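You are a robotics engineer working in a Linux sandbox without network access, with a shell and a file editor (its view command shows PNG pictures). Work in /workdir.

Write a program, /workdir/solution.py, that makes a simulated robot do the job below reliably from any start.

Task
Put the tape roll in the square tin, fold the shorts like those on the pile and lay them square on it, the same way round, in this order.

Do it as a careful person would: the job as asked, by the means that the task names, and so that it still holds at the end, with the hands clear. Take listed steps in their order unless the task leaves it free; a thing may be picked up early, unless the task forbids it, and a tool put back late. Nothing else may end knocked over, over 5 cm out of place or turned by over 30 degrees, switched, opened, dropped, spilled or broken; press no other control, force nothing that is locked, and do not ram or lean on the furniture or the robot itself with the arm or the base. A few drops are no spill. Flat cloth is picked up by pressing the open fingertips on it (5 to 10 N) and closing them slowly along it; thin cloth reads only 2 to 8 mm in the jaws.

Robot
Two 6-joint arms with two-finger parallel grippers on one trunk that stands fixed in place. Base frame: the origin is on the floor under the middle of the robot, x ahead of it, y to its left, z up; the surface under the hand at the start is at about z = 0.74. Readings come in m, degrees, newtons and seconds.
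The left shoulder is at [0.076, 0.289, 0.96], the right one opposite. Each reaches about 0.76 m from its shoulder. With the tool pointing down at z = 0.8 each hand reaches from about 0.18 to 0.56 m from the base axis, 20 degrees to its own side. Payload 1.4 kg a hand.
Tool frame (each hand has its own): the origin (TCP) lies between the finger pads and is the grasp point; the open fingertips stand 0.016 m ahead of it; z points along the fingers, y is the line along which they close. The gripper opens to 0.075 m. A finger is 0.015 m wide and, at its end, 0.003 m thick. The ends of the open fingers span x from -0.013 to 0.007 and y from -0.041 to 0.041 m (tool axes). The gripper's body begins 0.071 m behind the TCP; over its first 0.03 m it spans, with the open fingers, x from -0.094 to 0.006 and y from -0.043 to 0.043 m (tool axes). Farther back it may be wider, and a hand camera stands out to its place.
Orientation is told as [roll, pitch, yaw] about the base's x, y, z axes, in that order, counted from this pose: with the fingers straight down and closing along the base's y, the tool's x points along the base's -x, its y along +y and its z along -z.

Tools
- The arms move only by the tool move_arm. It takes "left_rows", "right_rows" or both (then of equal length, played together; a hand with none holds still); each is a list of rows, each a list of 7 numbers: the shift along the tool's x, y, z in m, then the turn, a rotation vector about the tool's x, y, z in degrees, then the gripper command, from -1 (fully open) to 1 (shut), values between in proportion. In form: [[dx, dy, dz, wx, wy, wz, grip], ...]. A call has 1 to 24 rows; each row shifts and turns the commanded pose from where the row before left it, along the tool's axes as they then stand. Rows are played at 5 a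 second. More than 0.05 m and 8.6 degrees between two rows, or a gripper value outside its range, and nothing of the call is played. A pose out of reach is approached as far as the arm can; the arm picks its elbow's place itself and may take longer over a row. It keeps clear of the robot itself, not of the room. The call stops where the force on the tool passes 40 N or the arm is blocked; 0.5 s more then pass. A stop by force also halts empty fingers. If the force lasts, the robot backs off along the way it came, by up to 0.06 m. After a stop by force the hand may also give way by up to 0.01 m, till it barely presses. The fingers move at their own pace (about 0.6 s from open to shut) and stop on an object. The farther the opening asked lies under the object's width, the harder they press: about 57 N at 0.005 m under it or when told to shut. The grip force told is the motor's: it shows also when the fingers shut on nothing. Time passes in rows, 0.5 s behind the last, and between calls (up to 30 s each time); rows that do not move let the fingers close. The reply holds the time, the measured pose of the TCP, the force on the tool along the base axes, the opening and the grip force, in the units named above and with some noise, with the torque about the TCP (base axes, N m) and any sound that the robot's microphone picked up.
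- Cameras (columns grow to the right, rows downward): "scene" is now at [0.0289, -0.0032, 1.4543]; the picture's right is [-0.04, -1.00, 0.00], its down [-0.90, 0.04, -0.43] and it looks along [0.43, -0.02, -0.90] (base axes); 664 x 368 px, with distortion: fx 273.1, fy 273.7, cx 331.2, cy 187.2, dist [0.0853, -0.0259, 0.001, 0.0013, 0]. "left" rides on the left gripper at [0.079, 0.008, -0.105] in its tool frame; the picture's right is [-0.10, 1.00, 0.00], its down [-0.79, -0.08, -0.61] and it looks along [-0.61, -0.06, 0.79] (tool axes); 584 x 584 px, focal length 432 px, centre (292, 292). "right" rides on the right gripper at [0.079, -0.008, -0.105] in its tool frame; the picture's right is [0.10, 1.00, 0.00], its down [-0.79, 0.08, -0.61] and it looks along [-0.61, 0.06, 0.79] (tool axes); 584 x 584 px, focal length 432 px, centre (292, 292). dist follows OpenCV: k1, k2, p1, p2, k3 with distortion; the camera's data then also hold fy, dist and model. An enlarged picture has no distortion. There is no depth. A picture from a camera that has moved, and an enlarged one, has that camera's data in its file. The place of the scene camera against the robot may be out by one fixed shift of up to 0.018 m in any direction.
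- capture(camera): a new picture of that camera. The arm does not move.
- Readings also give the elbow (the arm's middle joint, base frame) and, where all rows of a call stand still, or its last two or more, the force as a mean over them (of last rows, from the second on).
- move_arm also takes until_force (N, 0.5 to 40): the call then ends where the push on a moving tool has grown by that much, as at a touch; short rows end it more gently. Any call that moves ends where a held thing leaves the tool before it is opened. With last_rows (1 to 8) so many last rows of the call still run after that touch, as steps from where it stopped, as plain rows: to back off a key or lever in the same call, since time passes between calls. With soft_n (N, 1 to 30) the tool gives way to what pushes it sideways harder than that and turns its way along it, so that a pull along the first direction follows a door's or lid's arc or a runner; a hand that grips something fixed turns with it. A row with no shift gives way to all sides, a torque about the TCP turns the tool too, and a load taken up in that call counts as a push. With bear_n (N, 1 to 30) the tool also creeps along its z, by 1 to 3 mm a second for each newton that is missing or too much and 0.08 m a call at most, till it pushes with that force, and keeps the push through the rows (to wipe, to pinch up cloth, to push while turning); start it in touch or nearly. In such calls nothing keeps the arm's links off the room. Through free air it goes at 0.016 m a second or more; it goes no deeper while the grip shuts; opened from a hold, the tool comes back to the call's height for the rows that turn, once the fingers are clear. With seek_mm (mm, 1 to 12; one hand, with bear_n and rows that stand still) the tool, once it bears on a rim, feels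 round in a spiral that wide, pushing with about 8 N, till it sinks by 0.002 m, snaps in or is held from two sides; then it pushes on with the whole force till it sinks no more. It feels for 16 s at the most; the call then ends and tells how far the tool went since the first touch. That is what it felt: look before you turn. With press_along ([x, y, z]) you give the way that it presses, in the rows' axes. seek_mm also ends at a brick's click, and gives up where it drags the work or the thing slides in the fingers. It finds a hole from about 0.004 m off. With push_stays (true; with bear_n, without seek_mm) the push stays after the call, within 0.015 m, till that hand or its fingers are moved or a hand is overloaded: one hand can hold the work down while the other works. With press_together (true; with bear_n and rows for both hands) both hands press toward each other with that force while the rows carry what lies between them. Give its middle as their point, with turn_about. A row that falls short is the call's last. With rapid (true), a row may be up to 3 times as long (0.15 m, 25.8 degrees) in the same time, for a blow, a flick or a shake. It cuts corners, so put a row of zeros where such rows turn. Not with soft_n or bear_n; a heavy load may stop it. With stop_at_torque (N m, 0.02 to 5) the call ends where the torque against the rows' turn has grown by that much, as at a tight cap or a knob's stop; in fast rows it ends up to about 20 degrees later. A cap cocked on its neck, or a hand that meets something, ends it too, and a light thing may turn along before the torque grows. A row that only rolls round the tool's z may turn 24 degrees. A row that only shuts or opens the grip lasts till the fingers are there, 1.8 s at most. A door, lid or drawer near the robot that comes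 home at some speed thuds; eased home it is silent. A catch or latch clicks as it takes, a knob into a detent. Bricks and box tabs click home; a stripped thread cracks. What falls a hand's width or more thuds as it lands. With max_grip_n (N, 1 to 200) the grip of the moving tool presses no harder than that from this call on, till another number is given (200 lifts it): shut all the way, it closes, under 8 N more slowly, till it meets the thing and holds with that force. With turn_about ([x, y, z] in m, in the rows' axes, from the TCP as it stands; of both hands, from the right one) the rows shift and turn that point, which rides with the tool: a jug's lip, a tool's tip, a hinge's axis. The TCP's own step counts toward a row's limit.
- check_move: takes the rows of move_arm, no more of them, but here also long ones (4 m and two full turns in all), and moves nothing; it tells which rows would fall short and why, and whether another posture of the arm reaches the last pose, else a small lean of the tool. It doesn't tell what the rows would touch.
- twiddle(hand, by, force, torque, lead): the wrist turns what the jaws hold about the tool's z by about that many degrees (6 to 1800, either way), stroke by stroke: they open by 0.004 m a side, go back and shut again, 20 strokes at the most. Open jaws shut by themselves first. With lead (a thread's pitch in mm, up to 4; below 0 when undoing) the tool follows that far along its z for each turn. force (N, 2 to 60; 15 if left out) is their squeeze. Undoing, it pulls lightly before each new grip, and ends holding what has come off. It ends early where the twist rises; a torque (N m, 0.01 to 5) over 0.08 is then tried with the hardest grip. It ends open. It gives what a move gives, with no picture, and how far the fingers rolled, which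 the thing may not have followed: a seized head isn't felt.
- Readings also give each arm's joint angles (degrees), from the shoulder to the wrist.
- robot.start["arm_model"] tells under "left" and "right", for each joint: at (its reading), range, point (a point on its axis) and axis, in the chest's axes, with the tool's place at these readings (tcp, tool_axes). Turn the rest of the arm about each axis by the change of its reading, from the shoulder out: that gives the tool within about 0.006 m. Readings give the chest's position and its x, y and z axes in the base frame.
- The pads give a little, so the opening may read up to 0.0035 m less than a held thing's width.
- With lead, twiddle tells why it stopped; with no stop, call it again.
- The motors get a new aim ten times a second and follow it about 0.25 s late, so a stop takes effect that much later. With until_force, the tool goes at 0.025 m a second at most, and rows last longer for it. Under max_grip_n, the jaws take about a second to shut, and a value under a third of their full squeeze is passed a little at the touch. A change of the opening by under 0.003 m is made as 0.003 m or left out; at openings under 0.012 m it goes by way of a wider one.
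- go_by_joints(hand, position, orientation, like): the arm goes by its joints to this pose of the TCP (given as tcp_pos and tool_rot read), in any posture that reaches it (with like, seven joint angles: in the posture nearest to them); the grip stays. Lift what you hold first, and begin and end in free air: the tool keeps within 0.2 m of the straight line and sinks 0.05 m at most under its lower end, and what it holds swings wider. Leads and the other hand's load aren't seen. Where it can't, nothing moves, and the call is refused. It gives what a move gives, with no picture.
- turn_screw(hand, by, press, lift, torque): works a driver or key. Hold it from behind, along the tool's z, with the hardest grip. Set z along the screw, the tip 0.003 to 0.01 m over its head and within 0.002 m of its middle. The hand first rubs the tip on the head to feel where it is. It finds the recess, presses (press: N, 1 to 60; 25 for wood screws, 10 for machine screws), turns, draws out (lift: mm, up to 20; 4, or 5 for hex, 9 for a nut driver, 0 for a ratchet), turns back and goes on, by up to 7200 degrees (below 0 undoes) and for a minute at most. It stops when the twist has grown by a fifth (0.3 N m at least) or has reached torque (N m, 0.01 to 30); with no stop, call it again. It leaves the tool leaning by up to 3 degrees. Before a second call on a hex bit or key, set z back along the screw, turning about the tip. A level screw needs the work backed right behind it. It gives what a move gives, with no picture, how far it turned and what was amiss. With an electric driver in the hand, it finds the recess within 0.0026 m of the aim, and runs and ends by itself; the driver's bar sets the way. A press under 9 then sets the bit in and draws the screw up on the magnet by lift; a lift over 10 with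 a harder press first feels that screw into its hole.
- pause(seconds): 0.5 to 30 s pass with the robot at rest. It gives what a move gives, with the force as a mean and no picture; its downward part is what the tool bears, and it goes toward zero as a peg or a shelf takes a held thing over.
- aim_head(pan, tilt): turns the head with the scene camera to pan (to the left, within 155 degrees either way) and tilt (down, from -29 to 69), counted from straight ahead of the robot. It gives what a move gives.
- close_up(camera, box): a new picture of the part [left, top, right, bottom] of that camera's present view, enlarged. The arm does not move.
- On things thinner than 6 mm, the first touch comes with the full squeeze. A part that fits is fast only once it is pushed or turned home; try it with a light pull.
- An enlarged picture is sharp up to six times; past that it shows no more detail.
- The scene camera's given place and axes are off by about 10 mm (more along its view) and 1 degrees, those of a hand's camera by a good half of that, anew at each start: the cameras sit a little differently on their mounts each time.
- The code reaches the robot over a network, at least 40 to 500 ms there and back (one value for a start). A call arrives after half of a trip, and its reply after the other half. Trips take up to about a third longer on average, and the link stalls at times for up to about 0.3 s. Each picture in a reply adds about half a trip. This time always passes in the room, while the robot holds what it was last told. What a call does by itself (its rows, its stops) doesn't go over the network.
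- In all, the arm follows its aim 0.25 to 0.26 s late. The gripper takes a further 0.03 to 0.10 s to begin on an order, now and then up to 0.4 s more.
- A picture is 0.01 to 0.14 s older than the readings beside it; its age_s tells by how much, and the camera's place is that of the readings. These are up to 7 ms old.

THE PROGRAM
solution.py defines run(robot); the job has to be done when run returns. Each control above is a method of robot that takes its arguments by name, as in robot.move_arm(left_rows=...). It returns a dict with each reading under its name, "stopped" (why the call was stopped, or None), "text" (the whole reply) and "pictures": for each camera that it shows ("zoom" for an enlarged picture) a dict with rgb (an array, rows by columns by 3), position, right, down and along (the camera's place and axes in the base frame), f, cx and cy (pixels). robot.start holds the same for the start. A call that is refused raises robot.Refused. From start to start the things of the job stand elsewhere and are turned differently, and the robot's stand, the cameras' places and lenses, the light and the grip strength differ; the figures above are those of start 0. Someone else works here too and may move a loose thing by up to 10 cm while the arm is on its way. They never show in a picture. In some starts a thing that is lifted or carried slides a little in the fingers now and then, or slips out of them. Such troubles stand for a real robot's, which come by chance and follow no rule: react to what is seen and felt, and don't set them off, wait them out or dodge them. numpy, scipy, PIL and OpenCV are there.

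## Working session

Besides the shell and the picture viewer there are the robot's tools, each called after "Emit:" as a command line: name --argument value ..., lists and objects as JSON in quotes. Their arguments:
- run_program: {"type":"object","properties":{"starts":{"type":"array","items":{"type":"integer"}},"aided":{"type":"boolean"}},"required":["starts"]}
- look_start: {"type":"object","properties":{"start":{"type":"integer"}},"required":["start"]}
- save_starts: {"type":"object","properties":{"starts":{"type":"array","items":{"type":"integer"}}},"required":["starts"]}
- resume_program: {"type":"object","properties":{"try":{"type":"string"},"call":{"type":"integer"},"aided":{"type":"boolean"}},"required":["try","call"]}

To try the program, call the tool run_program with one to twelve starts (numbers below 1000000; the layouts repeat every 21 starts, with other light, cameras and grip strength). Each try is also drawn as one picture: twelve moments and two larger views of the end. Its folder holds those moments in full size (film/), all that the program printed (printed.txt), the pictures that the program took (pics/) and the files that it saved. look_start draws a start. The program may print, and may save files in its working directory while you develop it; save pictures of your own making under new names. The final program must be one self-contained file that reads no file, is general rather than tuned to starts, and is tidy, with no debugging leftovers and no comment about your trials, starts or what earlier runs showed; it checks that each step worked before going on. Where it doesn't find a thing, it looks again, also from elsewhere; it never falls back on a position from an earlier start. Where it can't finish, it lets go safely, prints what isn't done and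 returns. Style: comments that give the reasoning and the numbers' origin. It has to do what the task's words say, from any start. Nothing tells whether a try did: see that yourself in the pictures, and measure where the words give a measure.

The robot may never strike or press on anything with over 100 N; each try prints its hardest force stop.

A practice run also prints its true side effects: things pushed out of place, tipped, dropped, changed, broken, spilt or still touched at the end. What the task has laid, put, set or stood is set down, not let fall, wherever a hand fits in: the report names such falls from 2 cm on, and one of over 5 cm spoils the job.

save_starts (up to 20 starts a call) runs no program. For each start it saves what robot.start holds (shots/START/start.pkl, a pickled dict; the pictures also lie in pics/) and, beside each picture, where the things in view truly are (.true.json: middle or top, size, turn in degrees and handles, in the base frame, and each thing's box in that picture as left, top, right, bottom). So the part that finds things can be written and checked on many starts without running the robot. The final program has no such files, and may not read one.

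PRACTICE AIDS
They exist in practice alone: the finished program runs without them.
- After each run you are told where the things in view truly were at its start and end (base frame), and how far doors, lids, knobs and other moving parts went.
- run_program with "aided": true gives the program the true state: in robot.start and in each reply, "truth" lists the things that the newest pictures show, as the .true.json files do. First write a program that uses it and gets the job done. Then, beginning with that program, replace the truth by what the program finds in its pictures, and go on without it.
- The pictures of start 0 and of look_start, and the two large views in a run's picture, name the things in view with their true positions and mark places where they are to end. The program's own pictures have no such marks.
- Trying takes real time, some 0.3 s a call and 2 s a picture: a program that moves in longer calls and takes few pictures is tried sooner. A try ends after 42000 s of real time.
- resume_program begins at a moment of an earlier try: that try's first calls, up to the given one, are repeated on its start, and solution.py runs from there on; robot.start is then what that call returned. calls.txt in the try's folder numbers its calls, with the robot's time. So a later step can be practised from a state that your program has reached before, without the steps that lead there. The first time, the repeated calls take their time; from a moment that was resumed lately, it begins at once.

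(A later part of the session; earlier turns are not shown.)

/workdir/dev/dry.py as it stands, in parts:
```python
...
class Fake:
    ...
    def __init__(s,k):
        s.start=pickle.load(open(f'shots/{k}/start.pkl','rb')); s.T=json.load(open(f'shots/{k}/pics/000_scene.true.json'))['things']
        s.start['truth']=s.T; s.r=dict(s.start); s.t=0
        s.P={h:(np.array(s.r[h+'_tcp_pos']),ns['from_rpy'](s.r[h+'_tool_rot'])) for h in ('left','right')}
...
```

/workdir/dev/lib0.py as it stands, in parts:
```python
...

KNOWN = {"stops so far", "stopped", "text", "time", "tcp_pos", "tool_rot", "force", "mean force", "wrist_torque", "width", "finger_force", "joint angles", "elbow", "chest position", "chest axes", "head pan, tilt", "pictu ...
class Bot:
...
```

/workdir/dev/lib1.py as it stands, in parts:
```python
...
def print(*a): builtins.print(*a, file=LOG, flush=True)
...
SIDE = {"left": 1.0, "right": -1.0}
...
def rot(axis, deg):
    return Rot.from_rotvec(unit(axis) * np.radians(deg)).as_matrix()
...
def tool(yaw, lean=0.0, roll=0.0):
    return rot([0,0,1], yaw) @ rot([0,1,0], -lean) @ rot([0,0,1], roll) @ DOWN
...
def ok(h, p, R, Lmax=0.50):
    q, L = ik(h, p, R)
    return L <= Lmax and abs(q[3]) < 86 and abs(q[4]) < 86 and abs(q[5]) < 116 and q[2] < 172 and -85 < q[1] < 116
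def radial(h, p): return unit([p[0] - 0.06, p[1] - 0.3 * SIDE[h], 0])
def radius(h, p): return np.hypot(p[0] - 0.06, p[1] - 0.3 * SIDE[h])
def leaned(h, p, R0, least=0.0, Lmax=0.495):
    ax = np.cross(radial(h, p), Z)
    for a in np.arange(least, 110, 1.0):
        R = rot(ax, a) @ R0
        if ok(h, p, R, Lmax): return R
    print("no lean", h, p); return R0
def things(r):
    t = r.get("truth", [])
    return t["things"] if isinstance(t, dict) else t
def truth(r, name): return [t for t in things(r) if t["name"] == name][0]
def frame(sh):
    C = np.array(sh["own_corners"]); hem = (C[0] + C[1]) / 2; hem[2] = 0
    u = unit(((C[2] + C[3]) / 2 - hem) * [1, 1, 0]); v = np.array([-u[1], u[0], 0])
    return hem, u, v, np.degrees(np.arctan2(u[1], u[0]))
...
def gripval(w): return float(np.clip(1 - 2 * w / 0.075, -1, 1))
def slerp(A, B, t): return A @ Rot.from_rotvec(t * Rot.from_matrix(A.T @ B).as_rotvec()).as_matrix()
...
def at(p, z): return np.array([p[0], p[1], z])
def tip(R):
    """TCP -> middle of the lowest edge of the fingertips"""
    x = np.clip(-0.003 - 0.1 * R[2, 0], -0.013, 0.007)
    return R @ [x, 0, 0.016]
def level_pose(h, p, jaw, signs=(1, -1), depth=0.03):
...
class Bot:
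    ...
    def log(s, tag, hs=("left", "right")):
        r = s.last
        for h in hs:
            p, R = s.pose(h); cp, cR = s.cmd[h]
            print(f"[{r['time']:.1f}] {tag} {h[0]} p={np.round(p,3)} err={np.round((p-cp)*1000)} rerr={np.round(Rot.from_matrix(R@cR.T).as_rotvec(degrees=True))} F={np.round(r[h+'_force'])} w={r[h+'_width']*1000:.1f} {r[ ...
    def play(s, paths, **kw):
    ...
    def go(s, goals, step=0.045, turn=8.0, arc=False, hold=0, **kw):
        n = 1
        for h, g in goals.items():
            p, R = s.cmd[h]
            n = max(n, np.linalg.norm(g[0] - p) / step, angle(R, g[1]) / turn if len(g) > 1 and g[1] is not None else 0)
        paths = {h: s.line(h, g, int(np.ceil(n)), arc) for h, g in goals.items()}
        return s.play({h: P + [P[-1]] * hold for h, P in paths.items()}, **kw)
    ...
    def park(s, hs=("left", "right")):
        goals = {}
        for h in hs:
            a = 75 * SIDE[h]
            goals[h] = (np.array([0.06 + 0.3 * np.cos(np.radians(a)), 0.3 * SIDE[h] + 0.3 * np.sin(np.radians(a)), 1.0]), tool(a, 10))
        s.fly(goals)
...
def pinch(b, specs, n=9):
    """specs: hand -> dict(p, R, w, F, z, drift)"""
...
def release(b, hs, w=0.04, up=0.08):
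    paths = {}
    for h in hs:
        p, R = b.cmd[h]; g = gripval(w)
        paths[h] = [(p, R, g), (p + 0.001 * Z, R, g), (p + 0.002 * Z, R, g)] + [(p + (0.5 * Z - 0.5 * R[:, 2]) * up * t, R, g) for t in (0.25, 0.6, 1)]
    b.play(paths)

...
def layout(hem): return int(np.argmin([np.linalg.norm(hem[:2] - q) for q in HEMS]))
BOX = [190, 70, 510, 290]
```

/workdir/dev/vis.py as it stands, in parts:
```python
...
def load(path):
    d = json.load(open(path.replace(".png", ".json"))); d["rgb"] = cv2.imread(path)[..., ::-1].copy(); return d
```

Emit:
run_program --starts '[0,1,2,3,4,5,6,7,8,9,10,11]' --aided true

```text
start 0: the program ran to its end; ended at 45 s after 23 calls; force stops 0; side effects: none; picture: runs/012_start0/film.png
truly, at the start (base frame, m): tape roll middle [0.384, -0.188, 0.749], turned -75.0 degrees; tin top [0.383, -0.368, 0.744], turned -93.0 degrees; blue work shorts middle [0.534, 0.186, 0.743], its own corners (two of the hem, then the upper outer ends) [[0.312, 0.514, 0.747], [0.281, -0.119, 0.746], [0.765, -0.025, 0.747], [0.784, 0.368, 0.751]], the middle of its top edge [0.776, 0.174, 0.742], 100% lying open; square tin middle [0.383, -0.368, 0.755], turned -93.0 degrees; folded work shorts middle [0.675, -0.322, 0.764], turned -88.0 degrees; folded work shorts middle [0.669, -0.332, 0.748], turned -90.0 degrees
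truly, at the end (base frame, m): tape roll middle [0.384, -0.188, 0.749], turned -75.0 degrees; tin top [0.383, -0.368, 0.744], turned -93.0 degrees; blue work shorts middle [0.523, 0.108, 0.752], its own corners (two of the hem, then the upper outer ends) [[0.512, -0.111, 0.742], [0.546, 0.089, 0.741], [0.679, 0.064, 0.742], [0.664, 0.046, 0.754]], the middle of its top edge [0.653, 0.235, 0.769], 35% lying open; square tin middle [0.383, -0.368, 0.755], turned -93.0 degrees

start 1: the program ran to its end; ended at 56 s after 26 calls; force stops 0; side effects: none; picture: runs/012_start1/film.png
truly, at the start (base frame, m): tape roll middle [0.308, -0.116, 0.749], turned 5.0 degrees; tin top [0.36, -0.309, 0.744], turned -92.0 degrees; blue work shorts middle [0.507, 0.245, 0.743], its own corners (two of the hem, then the upper outer ends) [[0.283, 0.572, 0.747], [0.256, -0.061, 0.746], [0.74, 0.037, 0.747], [0.756, 0.429, 0.751]], the middle of its top edge [0.749, 0.235, 0.742], 100% lying open; square tin middle [0.36, -0.309, 0.755], turned -92.0 degrees; folded work shorts middle [0.621, -0.229, 0.764], turned -90.0 degrees
truly, at the end (base frame, m): tape roll middle [0.313, -0.135, 0.749], turned 14.0 degrees; tin top [0.36, -0.309, 0.744], turned -92.0 degrees; blue work shorts middle [0.506, 0.072, 0.751], its own corners (two of the hem, then the upper outer ends) [[0.552, -0.068, 0.755], [0.589, -0.066, 0.774], [0.654, -0.013, 0.744], [0.655, 0.024, 0.77]], the middle of its top edge [0.668, 0.185, 0.748], 31% lying open; square tin middle [0.36, -0.309, 0.755], turned -92.0 degrees

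start 2: the program ran to its end; ended at 48 s after 26 calls; force stops 0; side effects: none; picture: runs/012_start2/film.png
truly, at the start (base frame, m): tape roll middle [0.365, -0.108, 0.749], turned -81.0 degrees; tin top [0.263, -0.305, 0.744], turned -103.0 degrees; blue work shorts middle [0.507, 0.214, 0.743], its own corners (two of the hem, then the upper outer ends) [[0.345, 0.576, 0.747], [0.205, -0.043, 0.746], [0.699, -0.033, 0.747], [0.785, 0.351, 0.751]], the middle of its top edge [0.743, 0.161, 0.742], 100% lying open; square tin middle [0.263, -0.305, 0.755], turned -103.0 degrees; folded work shorts middle [0.55, -0.284, 0.764], turned -90.0 degrees; folded work shorts middle [0.546, -0.289, 0.748], turned -93.0 degrees
truly, at the end (base frame, m): tape roll middle [0.365, -0.108, 0.749], turned -81.0 degrees; tin top [0.263, -0.305, 0.744], turned -103.0 degrees; blue work shorts middle [0.502, 0.103, 0.75], its own corners (two of the hem, then the upper outer ends) [[0.495, -0.083, 0.741], [0.503, -0.101, 0.753], [0.643, 0.019, 0.742], [0.65, 0.055, 0.783]], the middle of its top edge [0.674, 0.216, 0.746], 31% lying open; front end shield middle [0.24, -0.864, 0.754], turned -103.0 degrees; square tin middle [0.263, -0.305, 0.755], turned -103.0 degrees; blue fan middle [0.375, -0.856, 0.748], turned -103.0 degrees; wound fan stator middle [0.215, -0.975, 0.763], turned -103.0 degrees

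start 3: the program ran to its end; ended at 44 s after 23 calls; force stops 0; side effects: none; picture: runs/012_start3/film.png
truly, at the start (base frame, m): tape roll middle [0.3, -0.24, 0.749], turned 80.0 degrees; tin top [0.298, -0.38, 0.744], turned -93.0 degrees; blue work shorts middle [0.451, 0.173, 0.743], its own corners (two of the hem, then the upper outer ends) [[0.231, 0.503, 0.747], [0.197, -0.131, 0.746], [0.682, -0.038, 0.747], [0.703, 0.354, 0.751]], the middle of its top edge [0.693, 0.16, 0.742], 100% lying open; square tin middle [0.298, -0.38, 0.755], turned -93.0 degrees; folded work shorts middle [0.597, -0.317, 0.764], turned -87.0 degrees; folded work shorts middle [0.592, -0.326, 0.748], turned -89.0 degrees
truly, at the end (base frame, m): tape roll middle [0.3, -0.24, 0.749], turned 80.0 degrees; tin top [0.298, -0.38, 0.744], turned -93.0 degrees; blue work shorts middle [0.533, 0.138, 0.755], its own corners (two of the hem, then the upper outer ends) [[0.471, 0.122, 0.741], [0.564, -0.081, 0.742], [0.628, -0.018, 0.769], [0.69, 0.325, 0.759]], the middle of its top edge [0.679, 0.142, 0.742], 42% lying open; square tin middle [0.298, -0.38, 0.755], turned -93.0 degrees

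start 4: the program ran to its end; ended at 50 s after 24 calls; force stops 0; side effects: none; picture: runs/012_start4/film.png
truly, at the start (base frame, m): tape roll middle [0.391, -0.119, 0.749], turned 75.0 degrees; tin top [0.367, -0.285, 0.744], turned -93.0 degrees; blue work shorts middle [0.524, 0.266, 0.743], its own corners (two of the hem, then the upper outer ends) [[0.306, 0.597, 0.747], [0.267, -0.036, 0.746], [0.753, 0.053, 0.747], [0.777, 0.446, 0.751]], the middle of its top edge [0.766, 0.251, 0.742], 100% lying open; square tin middle [0.367, -0.285, 0.755], turned -93.0 degrees; folded work shorts middle [0.665, -0.221, 0.764], turned -102.0 degrees; folded work shorts middle [0.658, -0.224, 0.748], turned -104.0 degrees
truly, at the end (base frame, m): tape roll middle [0.391, -0.119, 0.749], turned 75.0 degrees; tin top [0.367, -0.285, 0.744], turned -93.0 degrees; blue work shorts middle [0.526, 0.122, 0.752], its own corners (two of the hem, then the upper outer ends) [[0.547, -0.089, 0.742], [0.568, 0.161, 0.741], [0.688, 0.094, 0.743], [0.649, 0.012, 0.749]], the middle of its top edge [0.661, 0.206, 0.768], 36% lying open

start 5: the program ran to its end; ended at 56 s after 23 calls; force stops 0; side effects: none; picture: runs/012_start5/film.png
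truly, at the start (base frame, m): tape roll middle [0.34, -0.171, 0.749], turned -3.0 degrees; tin top [0.303, -0.283, 0.744], turned -93.0 degrees; blue work shorts middle [0.451, 0.271, 0.743], its own corners (two of the hem, then the upper outer ends) [[0.228, 0.599, 0.747], [0.199, -0.035, 0.746], [0.683, 0.062, 0.747], [0.701, 0.455, 0.751]], the middle of its top edge [0.693, 0.26, 0.742], 100% lying open; square tin middle [0.303, -0.283, 0.755], turned -93.0 degrees; blue fan middle [0.51, -0.805, 0.748], turned -93.0 degrees; folded work shorts middle [0.58, -0.226, 0.764], turned -104.0 degrees; folded work shorts middle [0.576, -0.228, 0.748], turned -107.0 degrees
truly, at the end (base frame, m): tape roll middle [0.34, -0.171, 0.749], turned -3.0 degrees; tin top [0.303, -0.283, 0.744], turned -93.0 degrees; blue work shorts middle [0.51, 0.105, 0.754], its own corners (two of the hem, then the upper outer ends) [[0.538, -0.092, 0.774], [0.584, 0.062, 0.741], [0.651, 0.137, 0.744], [0.636, 0.011, 0.751]], the middle of its top edge [0.634, 0.202, 0.759], 35% lying open; front end shield middle [0.378, -0.837, 0.754], turned -93.0 degrees; square tin middle [0.303, -0.283, 0.755], turned -93.0 degrees

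start 6: the program ran to its end; ended at 41 s after 23 calls; force stops 0; side effects: none; picture: runs/012_start6/film.png
truly, at the start (base frame, m): tape roll middle [0.341, -0.273, 0.749], turned 86.0 degrees; tin top [0.435, -0.395, 0.744], turned -88.0 degrees; blue work shorts middle [0.534, 0.17, 0.743], its own corners (two of the hem, then the upper outer ends) [[0.283, 0.477, 0.747], [0.31, -0.157, 0.746], [0.784, -0.018, 0.747], [0.767, 0.375, 0.751]], the middle of its top edge [0.776, 0.18, 0.742], 100% lying open; square tin middle [0.435, -0.395, 0.755], turned -88.0 degrees; folded work shorts middle [0.683, -0.323, 0.764], turned -74.0 degrees; folded work shorts middle [0.68, -0.328, 0.748], turned -77.0 degrees
truly, at the end (base frame, m): tape roll middle [0.341, -0.273, 0.749], turned 86.0 degrees; tin top [0.435, -0.395, 0.744], turned -88.0 degrees; blue work shorts middle [0.526, 0.129, 0.755], its own corners (two of the hem, then the upper outer ends) [[0.48, 0.168, 0.741], [0.534, -0.115, 0.746], [0.657, 0.02, 0.744], [0.697, 0.281, 0.748]], the middle of its top edge [0.647, 0.113, 0.747], 39% lying open; square tin middle [0.435, -0.395, 0.755], turned -88.0 degrees

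start 7: the program ran to its end; ended at 55 s after 24 calls; force stops 0; side effects: none; picture: runs/012_start7/film.png
truly, at the start (base frame, m): tape roll middle [0.437, -0.116, 0.749], turned -74.0 degrees; tin top [0.491, -0.24, 0.744], turned -80.0 degrees; blue work shorts middle [0.512, 0.333, 0.743], its own corners (two of the hem, then the upper outer ends) [[0.22, 0.602, 0.747], [0.334, -0.022, 0.746], [0.785, 0.181, 0.747], [0.713, 0.568, 0.751]], the middle of its top edge [0.749, 0.376, 0.742], 100% lying open; square tin middle [0.491, -0.24, 0.755], turned -80.0 degrees
truly, at the end (base frame, m): tape roll middle [0.437, -0.116, 0.749], turned -74.0 degrees; tin top [0.491, -0.24, 0.744], turned -80.0 degrees; blue work shorts middle [0.533, 0.052, 0.755], its own corners (two of the hem, then the upper outer ends) [[0.598, -0.066, 0.773], [0.642, -0.09, 0.774], [0.696, 0.029, 0.745], [0.685, 0.058, 0.773]], the middle of its top edge [0.644, 0.213, 0.744], 31% lying open

start 8: the program ran to its end; ended at 49 s after 24 calls; force stops 0; side effects: none; picture: runs/012_start8/film.png
truly, at the start (base frame, m): tape roll middle [0.397, -0.055, 0.749], turned 12.0 degrees; tin top [0.491, -0.241, 0.744], turned -76.0 degrees; blue work shorts middle [0.477, 0.333, 0.743], its own corners (two of the hem, then the upper outer ends) [[0.17, 0.584, 0.747], [0.322, -0.032, 0.746], [0.759, 0.198, 0.747], [0.665, 0.579, 0.751]], the middle of its top edge [0.712, 0.39, 0.742], 100% lying open; square tin middle [0.491, -0.241, 0.755], turned -76.0 degrees
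truly, at the end (base frame, m): tape roll middle [0.397, -0.057, 0.749], turned 11.0 degrees; tin top [0.471, -0.25, 0.744], turned -73.0 degrees; blue work shorts middle [0.525, 0.014, 0.758], its own corners (two of the hem, then the upper outer ends) [[0.624, -0.101, 0.772], [0.618, -0.112, 0.785], [0.695, -0.01, 0.777], [0.609, 0.083, 0.746]], the middle of its top edge [0.657, 0.144, 0.765], 27% lying open

start 9: the program ran to its end; ended at 47 s after 23 calls; force stops 0; side effects: none; picture: runs/012_start9/film.png
truly, at the start (base frame, m): tape roll middle [0.24, -0.218, 0.749], turned -35.0 degrees; tin top [0.25, -0.324, 0.744], turned -4.0 degrees; blue work shorts middle [0.425, 0.165, 0.743], its own corners (two of the hem, then the upper outer ends) [[0.2, 0.491, 0.747], [0.174, -0.143, 0.746], [0.658, -0.043, 0.747], [0.673, 0.349, 0.751]], the middle of its top edge [0.666, 0.155, 0.742], 100% lying open; folded work shorts middle [0.508, -0.341, 0.764], turned -79.0 degrees; square tin middle [0.25, -0.324, 0.755], turned -4.0 degrees; folded work shorts middle [0.504, -0.346, 0.748], turned -81.0 degrees
truly, at the end (base frame, m): tape roll middle [0.24, -0.218, 0.749], turned -35.0 degrees; tin top [0.25, -0.324, 0.744], turned -4.0 degrees; blue work shorts middle [0.537, 0.132, 0.753], its own corners (two of the hem, then the upper outer ends) [[0.469, 0.101, 0.741], [0.556, -0.114, 0.743], [0.631, 0.005, 0.786], [0.667, 0.3, 0.758]], the middle of its top edge [0.667, 0.13, 0.742], 43% lying open; square tin middle [0.25, -0.324, 0.755], turned -4.0 degrees

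start 10: the program ran to its end; ended at 50 s after 26 calls; force stops 0; side effects: none; picture: runs/012_start10/film.png
truly, at the start (base frame, m): tape roll middle [0.368, -0.15, 0.749], turned -148.0 degrees; tin top [0.363, -0.29, 0.744], turned -92.0 degrees; blue work shorts middle [0.509, 0.264, 0.743], its own corners (two of the hem, then the upper outer ends) [[0.284, 0.591, 0.747], [0.258, -0.043, 0.746], [0.742, 0.056, 0.747], [0.757, 0.449, 0.751]], the middle of its top edge [0.75, 0.254, 0.742], 100% lying open; square tin middle [0.363, -0.29, 0.755], turned -92.0 degrees; folded work shorts middle [0.617, -0.246, 0.764], turned -84.0 degrees; folded work shorts middle [0.612, -0.254, 0.748], turned -86.0 degrees
truly, at the end (base frame, m): tape roll middle [0.368, -0.15, 0.749], turned -148.0 degrees; tin top [0.363, -0.29, 0.744], turned -92.0 degrees; blue work shorts middle [0.499, 0.085, 0.752], its own corners (two of the hem, then the upper outer ends) [[0.55, -0.065, 0.741], [0.543, -0.106, 0.79], [0.638, 0.022, 0.744], [0.638, 0.067, 0.762]], the middle of its top edge [0.636, 0.209, 0.743], 32% lying open; square tin middle [0.363, -0.29, 0.755], turned -92.0 degrees

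start 11: the program ran to its end; ended at 45 s after 24 calls; force stops 0; side effects: none; picture: runs/012_start11/film.png
truly, at the start (base frame, m): tape roll middle [0.395, -0.055, 0.749], turned 36.0 degrees; tin top [0.382, -0.251, 0.744], turned -89.0 degrees; blue work shorts middle [0.493, 0.312, 0.743], its own corners (two of the hem, then the upper outer ends) [[0.248, 0.623, 0.747], [0.262, -0.011, 0.746], [0.739, 0.119, 0.747], [0.73, 0.511, 0.751]], the middle of its top edge [0.735, 0.317, 0.742], 100% lying open; square tin middle [0.382, -0.251, 0.755], turned -89.0 degrees
truly, at the end (base frame, m): tape roll middle [0.398, -0.063, 0.749], turned 43.0 degrees; tin top [0.382, -0.251, 0.744], turned -89.0 degrees; blue work shorts middle [0.496, 0.055, 0.756], its own corners (two of the hem, then the upper outer ends) [[0.552, -0.085, 0.773], [0.576, -0.102, 0.776], [0.605, 0.017, 0.742], [0.634, 0.006, 0.751]], the middle of its top edge [0.634, 0.193, 0.757], 30% lying open
```

```bash
cd /workdir; for k in 0 1 2 3 4 5 6 7 8 9 10 11; do grep -E "variant|folded|end|NOTE" runs/012_start$k/log.txt | sed 's/{.*}//' | cut -c1-170; grep -E "shut|over|lift . p" runs/012_start$k/log.txt | sed -E 's/^\[[0-9.]*\] (\w+ .).* w=([0-9.]*).*/\1 \2/' | tr '\n' ' '; echo; done
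```

```text
variant 0  6 0.015
folded HL(2.1,-32.4,1.8) HR(0.2,-31.9,0.2) WR(48.0,-19.6,0.5) WL(47.8,-16.1,1.2) N(47.3,0.1,1.3) top 0.775 0.51
end HL(23.2,-29.6,0.2) HR(25.5,-9.5,0.1) WR(38.9,-11.3,0.2) WL(37.5,-13.1,1.4) N(35.4,5.7,2.9) top 0.779 0.35
shut l 2.9 over l 2.9 shut l 7.7 shut r 3.1 lift l 7.4 lift r 3.1 
variant 1  12 0.035
folded HL(1.2,-30.3,1.7) HR(0.1,-31.8,0.2) WR(47.9,-19.5,0.6) WL(42.6,-6.7,1.4) N(47.5,0.3,0.7) top 0.775 0.51
NOTE stopped in row 11 (right hand): the held thing left the tool; the commanded pose is now the measured one []
NOTE stopped in row 4 (left hand): the held thing left the tool; the commanded pose is now the measured one []
NOTE stopped in row 2 (right hand): the held thing left the tool; the commanded pose is now the measured one []
end HL(29.7,-31.0,1.5) HR(33.4,-30.6,3.4) WR(39.7,-25.0,0.4) WL(39.6,-21.3,3.0) N(40.1,-5.2,0.8) top 0.778 0.31
shut l 6.1 over l 2.3 shut l 5.9 shut r 4.7 lift l 5.9 lift r 4.7 
variant 2  20 0.015
folded HL(0.8,-31.9,1.6) HR(0.1,-31.8,0.2) WR(48.0,-19.7,0.5) WL(39.7,-4.4,2.2) N(47.5,-0.5,2.0) top 0.779 0.51
NOTE stopped in row 10 (right hand): the held thing left the tool; the commanded pose is now the measured one []
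NOTE stopped in row 4 (left hand): the held thing left the tool; the commanded pose is now the measured one []
NOTE stopped in row 3 (right hand): the held thing left the tool; the commanded pose is now the measured one []
end HL(29.3,-29.1,0.1) HR(30.5,-30.7,1.3) WR(41.4,-15.9,0.2) WL(41.3,-12.2,4.3) N(40.0,4.0,0.6) top 0.783 0.31
shut l 9.0 over l 8.4 shut l 7.2 shut r 3.9 lift l 7.2 lift r 3.6 
variant 3  6 0.035
NOTE None [('left hand out of reach, approached as far as the arm can', "row 7 (row 7: the arm would meet the robot's body; short by 0.03 m and 0.0 degrees)")]
NOTE None [('left hand out of reach, approached as far as the arm can', "row 1 (row 1: the arm would meet the robot's body; short by 0.048 m and 0.0 degrees)")]
folded HL(-2.8,12.8,0.9) HR(0.2,-31.7,0.5) WR(47.9,-19.5,0.6) WL(45.6,9.1,1.7) N(47.9,0.3,0.2) top 0.769 0.84
end HL(26.0,-4.9,0.1) HR(36.5,-24.6,0.2) WR(42.5,-17.9,2.9) WL(46.7,16.7,1.9) N(46.7,-1.7,0.2) top 0.798 0.42
shut l 5.6 over l 1.9 shut l 7.0 shut r 3.3 lift l 7.0 lift r 3.3 
variant 4  12 0.015
folded HL(0.1,-31.2,1.6) HR(0.1,-31.8,0.2) WR(48.0,-19.6,0.4) WL(47.3,-18.7,1.6) N(47.6,-0.5,1.9) top 0.771 0.52
NOTE stopped in row 15 (right hand): the held thing left the tool; the commanded pose is now the measured one []
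end HL(28.4,-35.2,0.2) HR(28.9,-10.1,0.1) WR(41.3,-16.0,0.3) WL(37.9,-24.5,0.9) N(37.9,-5.0,2.8) top 0.779 0.36
shut l 1.4 over l 1.2 shut l 8.1 shut r 3.6 lift l 7.7 lift r 3.5 
variant 5  20 0.035
folded HL(1.2,-33.3,1.7) HR(0.2,-31.8,0.2) WR(47.9,-19.6,0.4) WL(47.5,-18.6,1.2) N(47.3,-0.6,2.1) top 0.771 0.51
end HL(34.2,-35.8,3.4) HR(38.1,-20.2,0.1) WR(44.4,-12.3,0.4) WL(43.5,-25.0,1.1) N(42.4,-5.9,1.9) top 0.788 0.35
shut l 7.0 over l 2.9 shut l 7.0 shut r 3.4 lift l 6.8 lift r 3.1 
variant 6  6 0.015
folded HL(1.0,32.3,0.5) HR(0.1,-31.7,0.5) WR(48.0,-19.8,0.5) WL(47.8,19.7,1.0) N(48.0,0.1,0.2) top 0.757 1.0
end HL(18.4,0.1,0.1) HR(22.7,-28.4,0.6) WR(35.5,-15.4,0.4) WL(40.5,10.5,0.8) N(34.8,-6.0,0.7) top 0.799 0.39
shut l 0.0 over l 0.0 shut l 4.4 shut r 2.2 lift l 4.2 lift r 2.2 
variant 7  12 0.035
folded HL(1.0,-29.2,1.4) HR(0.2,-31.8,0.2) WR(48.1,-19.7,0.5) WL(47.3,-16.4,2.1) N(47.4,0.3,0.5) top 0.775 0.51
NOTE stopped in row 14 (left hand): the held thing left the tool; the commanded pose is now the measured one []
NOTE None [('left hand out of reach, approached as far as the arm can', 'row 7 (row 7: joint 6 at its end (1 is at the shoulder); short by 0.011 m and 1.0 degrees)')]
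NOTE None [('left hand out of reach, approached as far as the arm can', 'row 5 (row 5: joint 6 at its end (1 is at the shoulder); short by 0.018 m and 1.0 degrees)')]
end HL(25.3,-40.7,3.3) HR(29.2,-43.8,3.4) WR(36.6,-33.1,0.5) WL(36.1,-30.0,3.3) N(34.8,-14.0,0.4) top 0.799 0.31
shut l 1.7 over l 1.7 shut l 8.5 shut r 7.1 lift l 8.2 lift r 3.4 
variant 8  20 0.015
folded HL(1.2,-33.4,1.3) HR(0.2,-31.8,0.1) WR(48.0,-19.1,0.6) WL(39.6,-7.3,0.4) N(47.0,-4.8,3.6) top 0.779 0.5
NOTE stopped in row 14 (left hand): the held thing left the tool; the commanded pose is now the measured one []
end HL(27.9,-45.5,3.2) HR(27.1,-46.4,4.5) WR(36.9,-38.3,3.7) WL(30.8,-27.3,0.6) N(36.9,-22.5,2.5) top 0.801 0.27
shut l 2.9 over l 2.9 shut l 2.2 shut r 2.9 lift l 1.0 lift r 2.9 
variant 9  6 0.035
NOTE None [('left hand out of reach, approached as far as the arm can', "row 10 (row 10: the arm would meet the robot's body; short by 0.019 m and 0.0 degrees)")]
NOTE None [('left hand out of reach, approached as far as the arm can', "row 1 (row 1: the arm would meet the robot's body; short by 0.044 m and 0.0 degrees)")]
folded HL(0.9,12.0,2.1) HR(0.1,-31.7,0.4) WR(48.0,-19.6,0.5) WL(47.7,19.8,1.2) N(47.9,0.2,0.2) top 0.772 0.9
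end HL(28.5,-6.1,0.1) HR(38.1,-27.2,0.3) WR(45.1,-14.9,4.6) WL(47.4,14.7,1.8) N(48.1,-2.3,0.2) top 0.821 0.43
shut l 3.2 over l 2.2 shut l 8.4 shut r 3.5 lift l 8.4 lift r 3.5 
variant 10  12 0.015
folded HL(0.3,-26.7,1.8) HR(0.2,-31.7,0.4) WR(47.8,-19.4,0.7) WL(46.7,-14.7,2.0) N(47.3,0.4,0.3) top 0.771 0.55
NOTE stopped in row 12 (right hand): the held thing left the tool; the commanded pose is now the measured one []
NOTE stopped in row 3 (right hand): the held thing left the tool; the commanded pose is now the measured one []
end HL(29.4,-32.6,0.1) HR(28.9,-36.7,5.0) WR(37.8,-23.5,0.4) WL(37.6,-19.0,2.2) N(36.8,-4.9,0.3) top 0.79 0.32
shut l 2.2 over l 2.2 shut l 8.7 shut r 3.7 lift l 4.7 lift r 3.4 
variant 11  20 0.035
folded HL(1.2,-32.9,1.7) HR(0.2,-31.8,0.2) WR(47.9,-19.5,0.4) WL(47.7,-19.8,1.5) N(47.7,-1.0,2.1) top 0.769 0.52
NOTE stopped in row 13 (left hand): the held thing left the tool; the commanded pose is now the measured one []
end HL(29.0,-39.7,3.3) HR(31.3,-41.4,3.6) WR(34.5,-29.6,0.2) WL(37.3,-30.7,1.1) N(37.7,-12.0,1.7) top 0.794 0.3
shut l 3.6 over l 3.6 shut l 6.6 shut r 8.4 lift l 3.6 lift r 7.8 
```

```bash
cd /workdir; cat > dev/tops.py <<'E'
"""tops.py run idx [cols] : top-down views round the shorts from the idx-th zoom of each start of a run"""
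import sys, glob, json, re, numpy as np, cv2
sys.path.insert(0,'dev'); from vis import *
run=sys.argv[1]; idx=[int(i) for i in sys.argv[2].split(',')]; cols=int(sys.argv[3]); hx=float(sys.argv[4]); hy=float(sys.argv[5]); res=float(sys.argv[6]) if len(sys.argv)>6 else 0.0016
ds=sorted(glob.glob(f'runs/{run}_start*'),key=lambda d:int(d.split('start')[1]))
ims=[]
for i in idx:
  for d in ds:
    zs=sorted(glob.glob(d+'/pics/*zoom.png'))
    H,W=int(2*hx/res),int(2*hy/res)
    if not -len(zs)<=i<len(zs): ims.append(np.zeros((H,W,3),np.uint8)); continue
    pic=load(zs[i]); im,_=top(pic,z=0.755,x=(0.1,0.9),y=(-0.12,0.6),res=0.005); f=im.astype(int)
    m=(f[...,2]>f[...,1]+25).astype(np.uint8); m=cv2.erode(m,np.ones((5,5))); n,lab,st,ce=cv2.connectedComponentsWithStats(m); k=1+np.argmax(st[1:,4])
    cx=0.9-(st[k,1]+st[k,3]/2)*0.005; cy=0.6-(st[k,0]+st[k,2]/2)*0.005
    im,_=top(pic,z=0.755,x=(cx-hx,cx+hx),y=(cy-hy,cy+hy),res=res); im=cv2.resize(im,(W,H))
    im=np.clip(255*(im/255.)**0.8*1.35,0,255).astype(np.uint8)
    cv2.putText(im,d.split('start')[1],(3,14),0,0.5,(255,0,0),2); ims.append(im)
while len(ims)%cols: ims.append(np.zeros_like(ims[0]))
cv2.imwrite('m0.png',np.vstack([np.hstack(ims[i:i+cols]) for i in range(0,len(ims),cols)])[...,::-1])
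E
python3 dev/tops.py 012 0 6 0.29 0.21; cp m0.png m1.png; python3 dev/tops.py 012 2 6 0.18 0.21; python3 -c "
import cv2,numpy as np
cv2.imwrite('m0.png',np.vstack([cv2.imread('m1.png'),cv2.imread('m0.png')]))"
```

```text
(no output)
```

View /workdir/m0.png

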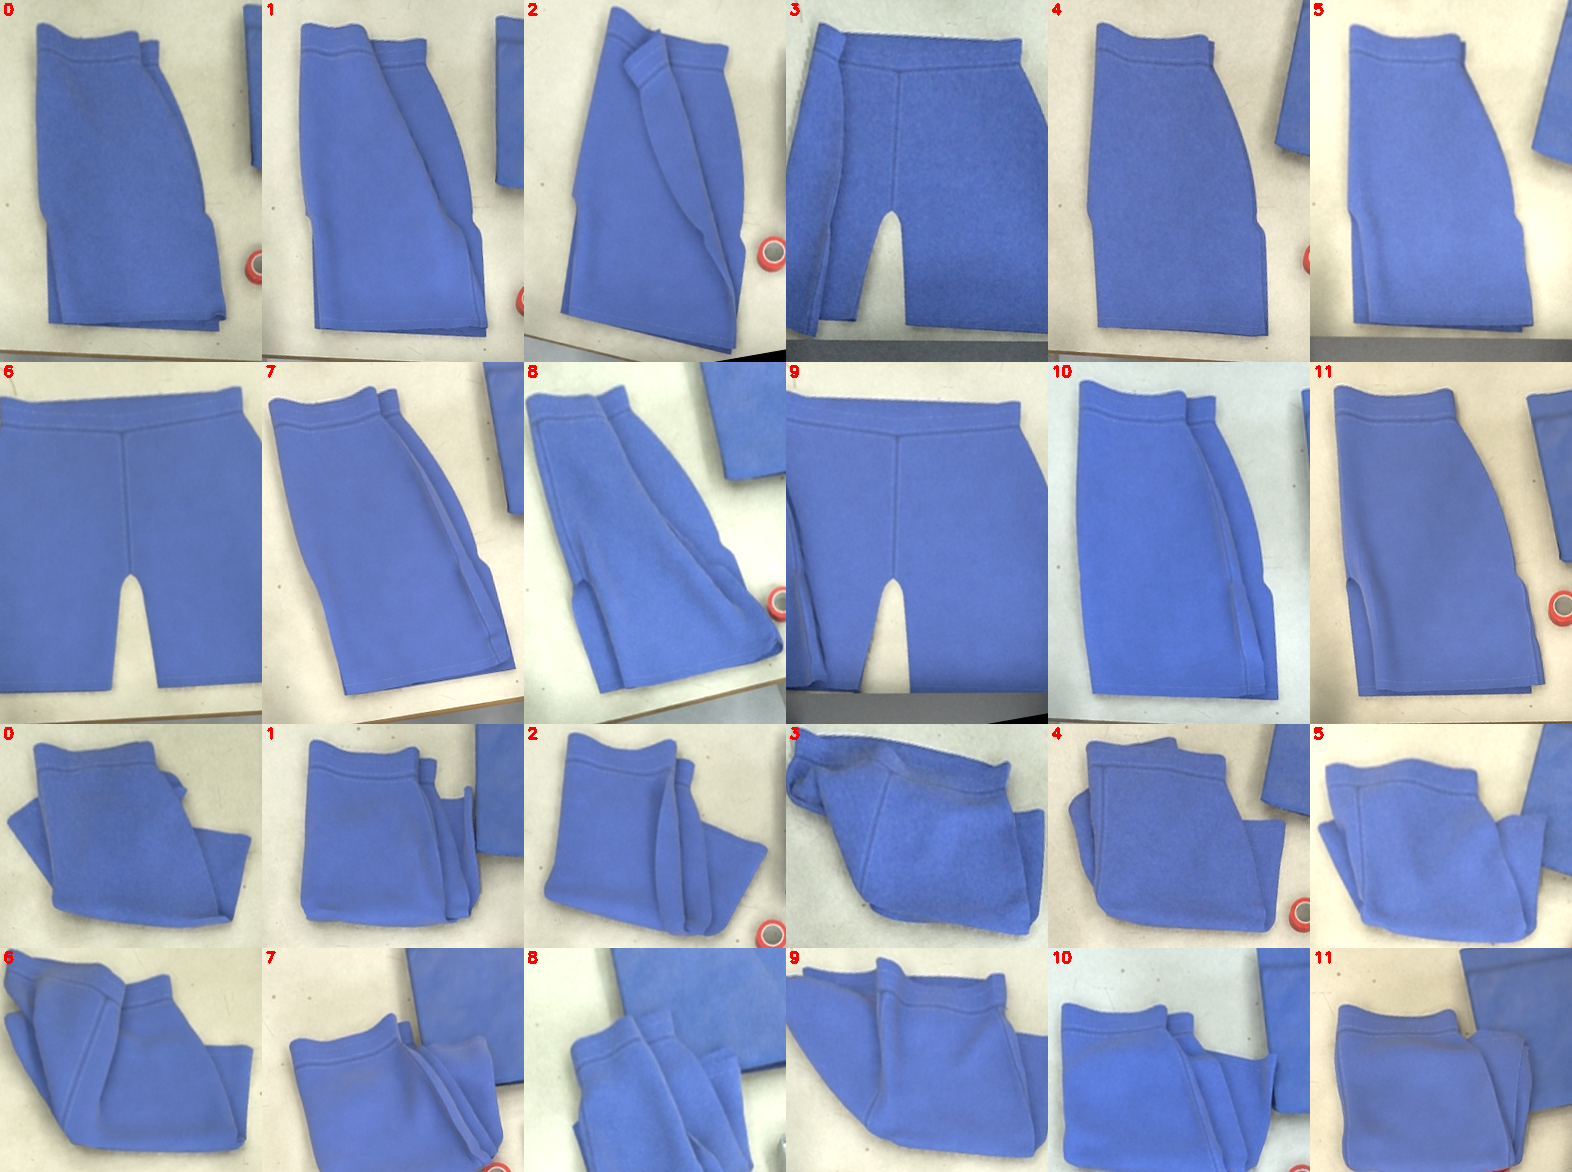

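```bash
cd /workdir; cat >> dev/lib1.py <<'E'

def stretched(h, p, R, Lmax=0.50):
    """R, turned as little as needed toward the pose of longest reach"""
    e = radial(h, p)
    far = tool(np.degrees(np.arctan2(e[1], e[0])) + 15, 90 + np.degrees(np.arctan2(p[2] - 0.96, radius(h, p))), 90)
    for t in np.linspace(0, 1, 41):
        Q = slerp(R, far, t)
        if ok(h, p, Q, Lmax): return Q
def pile_frame(r):
    t = max([t for t in things(r) if t["name"].startswith("folded")], key=lambda t: t["centre"][2])
    a = np.radians(t["yaw"] + 90); U = np.array([np.cos(a), np.sin(a), 0]); V = np.array([-U[1], U[0], 0])
    return at(t["centre"], 0) - 0.139 * U + 0.1585 * V, U, V, t["yaw"] + 90
def report(b, tag, o, u, v, box=BOX):
    r = b.robot.close_up(camera="scene", box=box); t = truth(r, "blue work shorts")
    C = np.array(t["own_corners"] + [t["neck"]]) - o - TABLE * Z
    print(tag, " ".join(f"{n}({c@u*100:.1f},{c@v*100:.1f},{c[2]*100:.1f})" for n, c in zip(("HL", "HR", "WR", "WL", "N"), C)), "top", t["top_z"], t["lies_open"])
    return r
def fold1(b, P, u, v, a=0.07, w=0.045, inset=0.015, z=0.82, bow=0.04, step=0.033, end=0.295):
    c = P(a, 0.315 - 0.06 * a - inset); R0 = level_pose("left", c, v)
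    for k in range(3):
        pinch(b, {"left": dict(p=c, R=R0, w=w, F=8 + 3 * k)}, n=7)
        if b.last["left_width"] > 0.001: break
        b.go({"left": (at(b.cmd["left"][0], 0.8),)}); c = c - 0.01 * v
    dst = P(a, -end); R1 = leaned("left", at(dst - 0.06 * v, 0.76), R0)
    path = []
    for t in np.linspace(0, 1, int(0.6 / step) + 1):
        p = at(c + (dst - c) * t + bow * np.sin(np.pi * t) * u, 0.785 + (z - 0.785) * min(1, 5 * t, 5 * (1 - t)))
        path.append((p, slerp(R0, R1, t ** 2), 1.0))
    e = at(dst, 0.75) - tip(R1)
    b.play({"left": path + [(e, R1, 1.0)]}, through=True); b.log("over", ["left"])
    g = gripval(0.03)
    b.play({"left": [(e, R1, g)] + [(e - s * v + z * Z, R1, g) for s, z in ((0.015, 0), (0.03, 0), (0.045, 0), (0.055, 0.003), (0.055, 0.04), (0.05, 0.08))]}, through=True)
def transfer(b, o, U, V, turn, inl, D=0.26, rows=2, drop=(0.14, 0.08), zf=1.08):
    pick = {h: b.cmd[h][1] for h in SIDE}; base = {h: at(b.cmd[h][0] + tip(pick[h]), 0) for h in SIDE}
    span = np.linalg.norm(base["left"] - base["right"])
    end = {"left": o - inl * V, "right": o - (inl + span) * V}
    b.go({h: (at(base[h], 0.82) - tip(pick[h]),) for h in SIDE}, step=0.03, through=True); b.log("lift")
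    def pose(h, s, z, th, Lmax=0.5):
        R = rot(V, -th) @ rot(Z, turn) @ pick[h]; p = at(end[h] + s * U, z) - tip(R)
        return p, stretched(h, p, R, Lmax), 1.0
    smax = next(s for s in np.arange(0.16, -0.1, -0.005) if all(pose(h, s, z, 70)[1] is not None for h in SIDE for z in (zf, 0.86)))
    print("smax", round(smax, 3), "span", round(span, 3))
    paths = {}
    for h in SIDE:
        p0, R0 = b.cmd[h]; p1, R1, _ = pose(h, smax - D, zf, 65); paths[h] = []
        for t in np.linspace(0, 1, 15)[1:]:
            p = at(p0 + (p1 - p0) * t ** 2.5, p0[2] + (p1[2] - p0[2]) * min(1, 1.6 * t))
            paths[h].append((p, stretched(h, p, slerp(R0, R1, min(1, 1.4 * t))), 1.0))
    b.play(paths, through=True); b.log("hang"); b.robot.capture(camera="scene")
    seq = [(smax - D + D * (i + 1) / rows, zf, 70) for i in range(rows)] + [(smax, zf - d, 70) for d in np.cumsum(drop)]
    b.play({h: [pose(h, *q) for q in seq] for h in SIDE}, rapid=True); b.log("flung"); report(b, "flung", o, U, V, PBOX)
    z0 = seq[-1][1]
    seq = [(smax + (0.025 - smax) * t, z0 + (0.79 - z0) * min(1, 1.5 * t), 70 - 15 * t) for t in np.linspace(0, 1, 8)[1:]]
    b.play({h: [pose(h, *q, 0.51) for q in seq] for h in SIDE}, through=True); b.log("laid")
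    b.robot.capture(camera="left"); b.robot.capture(camera="right")
    release(b, SIDE, w=0.025)
PBOX = [330, 70, 590, 270]
E
cat > dev/q3.py <<'E'

def run(robot):
    b = Bot(robot)
    robot.aim_head(pan=5, tilt=60)
    hem, u, v, psi = frame(truth(robot.start, "blue work shorts"))
    P = lambda a, c: hem + a * u + c * v
    k = layout(hem) - 8
    b.park(["right"]); o, U, V, ppsi = pile_frame(robot.capture(camera="scene"))
    print("pile", k + 8, list(o[:2].round(4)), ppsi)
    f1 = dict(a=(0.05, 0.075, 0.1)[k % 3], bow=(0.03, 0.06)[k % 2])
    F = (10, 20, 28)[k % 3]; n = (9, 16)[k % 2]; ins = (0.03, 0.05)[k // 6]
    fl = dict(D=(0.2, 0.28)[k // 3 % 2], drop=((0.14, 0.08), (0.07, 0.14))[k % 2])
    print("variant", k + 8, f1, F, n, ins, fl)
    fold1(b, P, u, v, **f1)
    b.park(["left"]); report(b, "folded", hem, u, v)
    def rpose(p):
        for yaw in (0, -10, -20, -30):
            R = level_pose("right", p, rot(Z, yaw) @ u, depth=0.06, signs=(-1,))
            if R is not None: return R
    def unpinch():
        p, R = b.cmd["right"]
        b.play({"right": [(p + 0.0008 * (i % 2) * Z, R, g) for i, g in enumerate(np.linspace(0.5, -1, 4), 1)] + [(at(p, 0.8), R, -1.0)]}, through=True)
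    for i in range(3):
        p = P(0.2, -0.29 + ins); pinch(b, {"right": dict(p=p, R=rpose(p), w=0.075, F=F)}, n=n)
        robot.capture(camera="right")
        if b.last["right_width"] > 0.0055: break
        if i < 2: unpinch()
    else:
        q, R = b.cmd["right"]
        b.go({"right": (at(q, 0.775),)}); b.go({"right": (at(q + 0.03 * v, 0.775),)}); b.go({"right": (at(q + 0.03 * v, 0.745),)}, step=0.015); unpinch()
        p = P(0.2, -0.29 + 0.012); pinch(b, {"right": dict(p=p, R=rpose(p), w=0.075, F=10)}); robot.capture(camera="right")
    p = P(0.2, -0.025)
    R = next(Q for a in range(25, -20, -3) if ok("left", at(p, 0.76), Q := rot(u, -a) @ tool(psi + 90)))
    pinch(b, {"left": dict(p=p, R=R, w=0.075, F=10)})
    transfer(b, o, U, V, ppsi - psi, 0.025, **fl)
    b.park(); r = report(b, "end", o, U, V, PBOX)
    try: o2, _, _, p2 = pile_frame(r); print("pile moved", np.round((o2 - o) * 100, 1), p2 - ppsi)
    except ValueError: pass
E
cat dev/lib1.py dev/q3.py > solution.py
python3 - <<'E'
import json,pickle
# add the pile to the saved truth where the start picture hid it
s=open('/workdir/dev/dry.py').read()
s=s.replace("        s.start['truth']=s.T;","""        if not any(t['name'].startswith('folded') for t in s.T):
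            import os
            if k<10: s.T+=[t for t in pickle.load(open(f'runs/003_start{k+21}/views.pkl','rb'))['scene']['truth'] if t['name'].startswith('folded')]
            else: s.T+=[dict(name='folded',**json.load(open('dev/piles.json'))[str(k)])] if os.path.exists('dev/piles.json') else [dict(name='folded',centre=[0.68,-0.2,0.764],yaw=-90)]
        s.start['truth']=s.T;""")
open('/workdir/dev/dry.py','w').write(s)
E
python3 dev/dry.py 8 9 10 11 12 13 14 15 16 17 18 19; grep -E "==|UNRE|no l|smax" log.txt | cut -c1-100 | head -60
```

```text
== 8Traceback (most recent call last):
  File "/workdir/dev/dry.py", line 29, in <module>
    ns['print']('==',k); ns['run'](Fake(int(k)))
                         ~~~~~~~~~^^^^^^^^^^^^^^
  File "<string>", line 249, in run
  File "<string>", line 194, in pile_frame
ValueError: max() iterable argument is empty
```

```bash
cd /workdir; python3 - <<'E'
import pickle
for k in (28,29,22):
    v=pickle.load(open(f'runs/003_start{k}/views.pkl','rb'))
    for n in v: print(k,n,[(t['name'][:6],t.get('centre'),t.get('yaw')) for t in v[n]['truth'] if t['name'].startswith('folded')])
E
```

```text
28 start [('folded', [0.726, -0.134, 0.764], -79.0)]
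28 scene0 []
28 aim []
28 scene []
28 zl []
28 zr []
29 start []
29 scene0 []
29 aim []
29 scene []
29 zl []
29 zr []
22 start [('folded', [0.621, -0.23, 0.764], -90.0), ('folded', [0.614, -0.242, 0.748], -93.0)]
22 scene0 []
22 aim []
22 scene []
22 zl []
22 zr []
```

```bash
cd /workdir; cat > dev/see1.py <<'E'

CELL = 0.002
def project(pic, points):
    d = np.asarray(points, float) - pic["position"]
    depth = np.maximum(d @ pic["along"], 1e-3)
    x, y = d @ pic["right"] / depth, d @ pic["down"] / depth
    if "dist" in pic:
        k1, k2, p1, p2, k3 = pic["dist"]; r2 = np.minimum(x * x + y * y, 2.5)
        s = 1 + k1 * r2 + k2 * r2 ** 2 + k3 * r2 ** 3
        x, y = x * s + 2 * p1 * x * y + p2 * (r2 + 2 * x * x), y * s + p1 * (r2 + 2 * y * y) + 2 * p2 * x * y
    return np.stack([pic["f"] * x + pic["cx"], pic.get("fy", pic["f"]) * y + pic["cy"]], -1)
class Plan:
    def __init__(s, pic, z, lo=(0.1, -0.7), hi=(1.0, 0.8), cell=CELL):
        s.lo, s.z, s.cell = np.array(lo[:2], float), z, cell
        X, Y = np.meshgrid(np.arange(lo[0], hi[0], cell), np.arange(lo[1], hi[1], cell))
        uv = project(pic, np.stack([X, Y, np.full_like(X, z)], -1)).astype(np.float32)
        h, w = pic["rgb"].shape[:2]
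        s.seen = (uv >= 0).all(-1) & (uv[..., 0] <= w - 1) & (uv[..., 1] <= h - 1)
        s.rgb = cv2.remap(np.asarray(pic["rgb"], np.float32), uv[..., 0], uv[..., 1], cv2.INTER_LINEAR)
    def point(s, px):
        xy = s.lo + np.asarray(px, float) * s.cell
        return np.concatenate([xy, np.zeros_like(xy[..., :1])], -1)
    def outlines(s, mask):
        mask = cv2.morphologyEx(mask.astype(np.uint8), cv2.MORPH_OPEN, np.ones((3, 3)))
        found = cv2.findContours(mask, cv2.RETR_EXTERNAL, cv2.CHAIN_APPROX_NONE)[0]
        return sorted(((cv2.contourArea(c) * s.cell ** 2, s.point(c[:, 0])) for c in found), key=lambda a: -a[0])
def blue(rgb):
    r, g, b = np.moveaxis(cv2.GaussianBlur(np.asarray(rgb, np.float32), (0, 0), 0.8), -1, 0)
    return b - np.maximum(r, g) > 6 + 0.16 * b
def red(rgb):
    r, g, b = np.moveaxis(cv2.GaussianBlur(np.asarray(rgb, np.float32), (0, 0), 0.8), -1, 0)
    return r - np.maximum(g, b) > 8 + 0.3 * r
def axes(deg):
    a = np.radians(deg); return np.array([np.cos(a), np.sin(a), 0]), np.array([-np.sin(a), np.cos(a), 0])
def edge(outline, out, lo, hi):
    """straight line through the outermost points, direction out, between the fractions lo and hi of the breadth; returns middle, outward normal"""
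    t = np.cross(Z, out); a = outline @ t; d = outline @ out
    cuts = a.min() + np.ptp(a) * np.linspace(lo, hi, 21)
    pts = np.array([outline[m][np.argmax(d[m])] for c0, c1 in zip(cuts, cuts[1:]) if (m := (a >= c0) & (a < c1)).any()])
    dx, dy, x, y = cv2.fitLine(np.float32(pts[:, :2] * 1000), cv2.DIST_HUBER, 0, 0.01, 0.001)[:, 0]
    n = np.array([dy, -dx, 0], float)
    return np.array([x / 1000, y / 1000, 0]), n * np.sign(n @ out)
def heading(d): return np.degrees(np.arctan2(d[1], d[0]))
def find_pile(pic):
    def outline(z):
        plan = Plan(pic, z); return next(o for a, o in plan.outlines(blue(plan.rgb)) if 0.05 < a < 0.11)
    top, foot = outline(TABLE + 0.03), outline(TABLE + 0.008)
    psi = min(np.arange(-44, 45), key=lambda a: np.ptp(foot @ axes(a)[0]) * np.ptp(foot @ axes(a)[1]))
    U, V = axes(psi)
    near, n1 = edge(foot, -U, 0.1, 0.8); left, n2 = edge(foot, V, 0.15, 0.85); far, n3 = edge(top, U, 0.5, 0.92)
    return dict(near=near, left=left, far=far, h=(heading(-n1), heading(n2) - 90, heading(n3)), top=top, foot=foot)
E
cat > dev/calib.py <<'E'
"""scene camera corrected with the true corners of the shorts and the tape (development only)"""
from scipy.optimize import least_squares
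def shifted(pic, x, about=None):
    Q = Rot.from_rotvec(x[3:]).as_matrix(); q = dict(pic); about = np.array(pic["position"] if about is None else about)
    q["position"] = about + Q @ (np.array(pic["position"]) - about) + x[:3]
    for k in ("right", "down", "along"): q[k] = Q @ pic[k]
    return q
def true_cam(pic, T):
    C = np.array([t for t in T if t["name"] == "blue work shorts"][0]["own_corners"]); hem, u, v, psi = frame({"own_corners": C})
    plan = Plan(pic, 0.746); o = plan.outlines(blue(plan.rgb))[0][1]
    seen = np.array([at(o[np.argmax(o @ d)] + 0.001 * d, 0.746) for d in (v - u, -v - u, 1.3 * u - v, 1.3 * u + v)])
    use = seen[:, 0] > 0.2; px = list(project(pic, seen[use])); W = list(C[use])
    plan = Plan(pic, 0.75); o = [o for a, o in plan.outlines(red(plan.rgb)) if 0.001 < a < 0.004][0]
    px.append(project(pic, at((o.min(0) + o.max(0)) / 2, 0.75))); W.append([t for t in T if t["name"] == "tape roll"][0]["centre"])
    f = lambda x: np.r_[(project(shifted(pic, x), W) - px).ravel() / 0.6, x[:3] / 0.015, x[3:] / 0.02]
    r = least_squares(f, np.zeros(6)); return shifted(pic, r.x), r
E
cat > dev/t2.py <<'E'
import json
exec(open('dev/lib1.py').read()+open('dev/see1.py').read()+open('dev/calib.py').read()); print=builtins.print
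for s in range(21,31):
    v=pickle.load(open(f'runs/003_start{s}/views.pkl','rb'))
    T=sum([x['truth'] for x in v.values()],[])
    pic,r=true_cam(v['scene']['pictures']['scene'],T)
    p=find_pile(pic)
    o=f"{s} shift {np.round(r.x[:3]*1000)} rot {np.round(np.degrees(r.x[3:]),1)} res {np.abs(r.fun[:-6]).max():.1f}"
    try:
        c,U,V,a=pile_frame({'truth':T})
        o+=f" near {(p['near']-c)@U*100:.1f} left {(p['left']-c)@V*100:.1f} far {(p['far']-c)@U*100:.1f} right {((p['top']-c)@V).min()*100:.1f} {((p['foot']-c)@V).min()*100:.1f} h {np.round(np.array(p['h'])-a,1)}"
        lo=[t for t in T if t['name'].startswith('folded') and t['centre'][2]<0.755]
        if lo: d=np.array(lo[0]['centre'])-(c+.139*U-.1585*V); o+=f" low {d@U*100:.1f} {d@V*100:.1f} {lo[0]['yaw']+90-a}"
    except ValueError: pass
    print(o)
E
python3 dev/t2.py
```

```text
Traceback (most recent call last):
  File "/workdir/dev/t2.py", line 6, in <module>
    pic,r=true_cam(v['scene']['pictures']['scene'],T)
          ~~~~~~~~^^^^^^^^^^^^^^^^^^^^^^^^^^^^^^^^^^^
  File "<string>", line 305, in true_cam
IndexError: list index out of range
```

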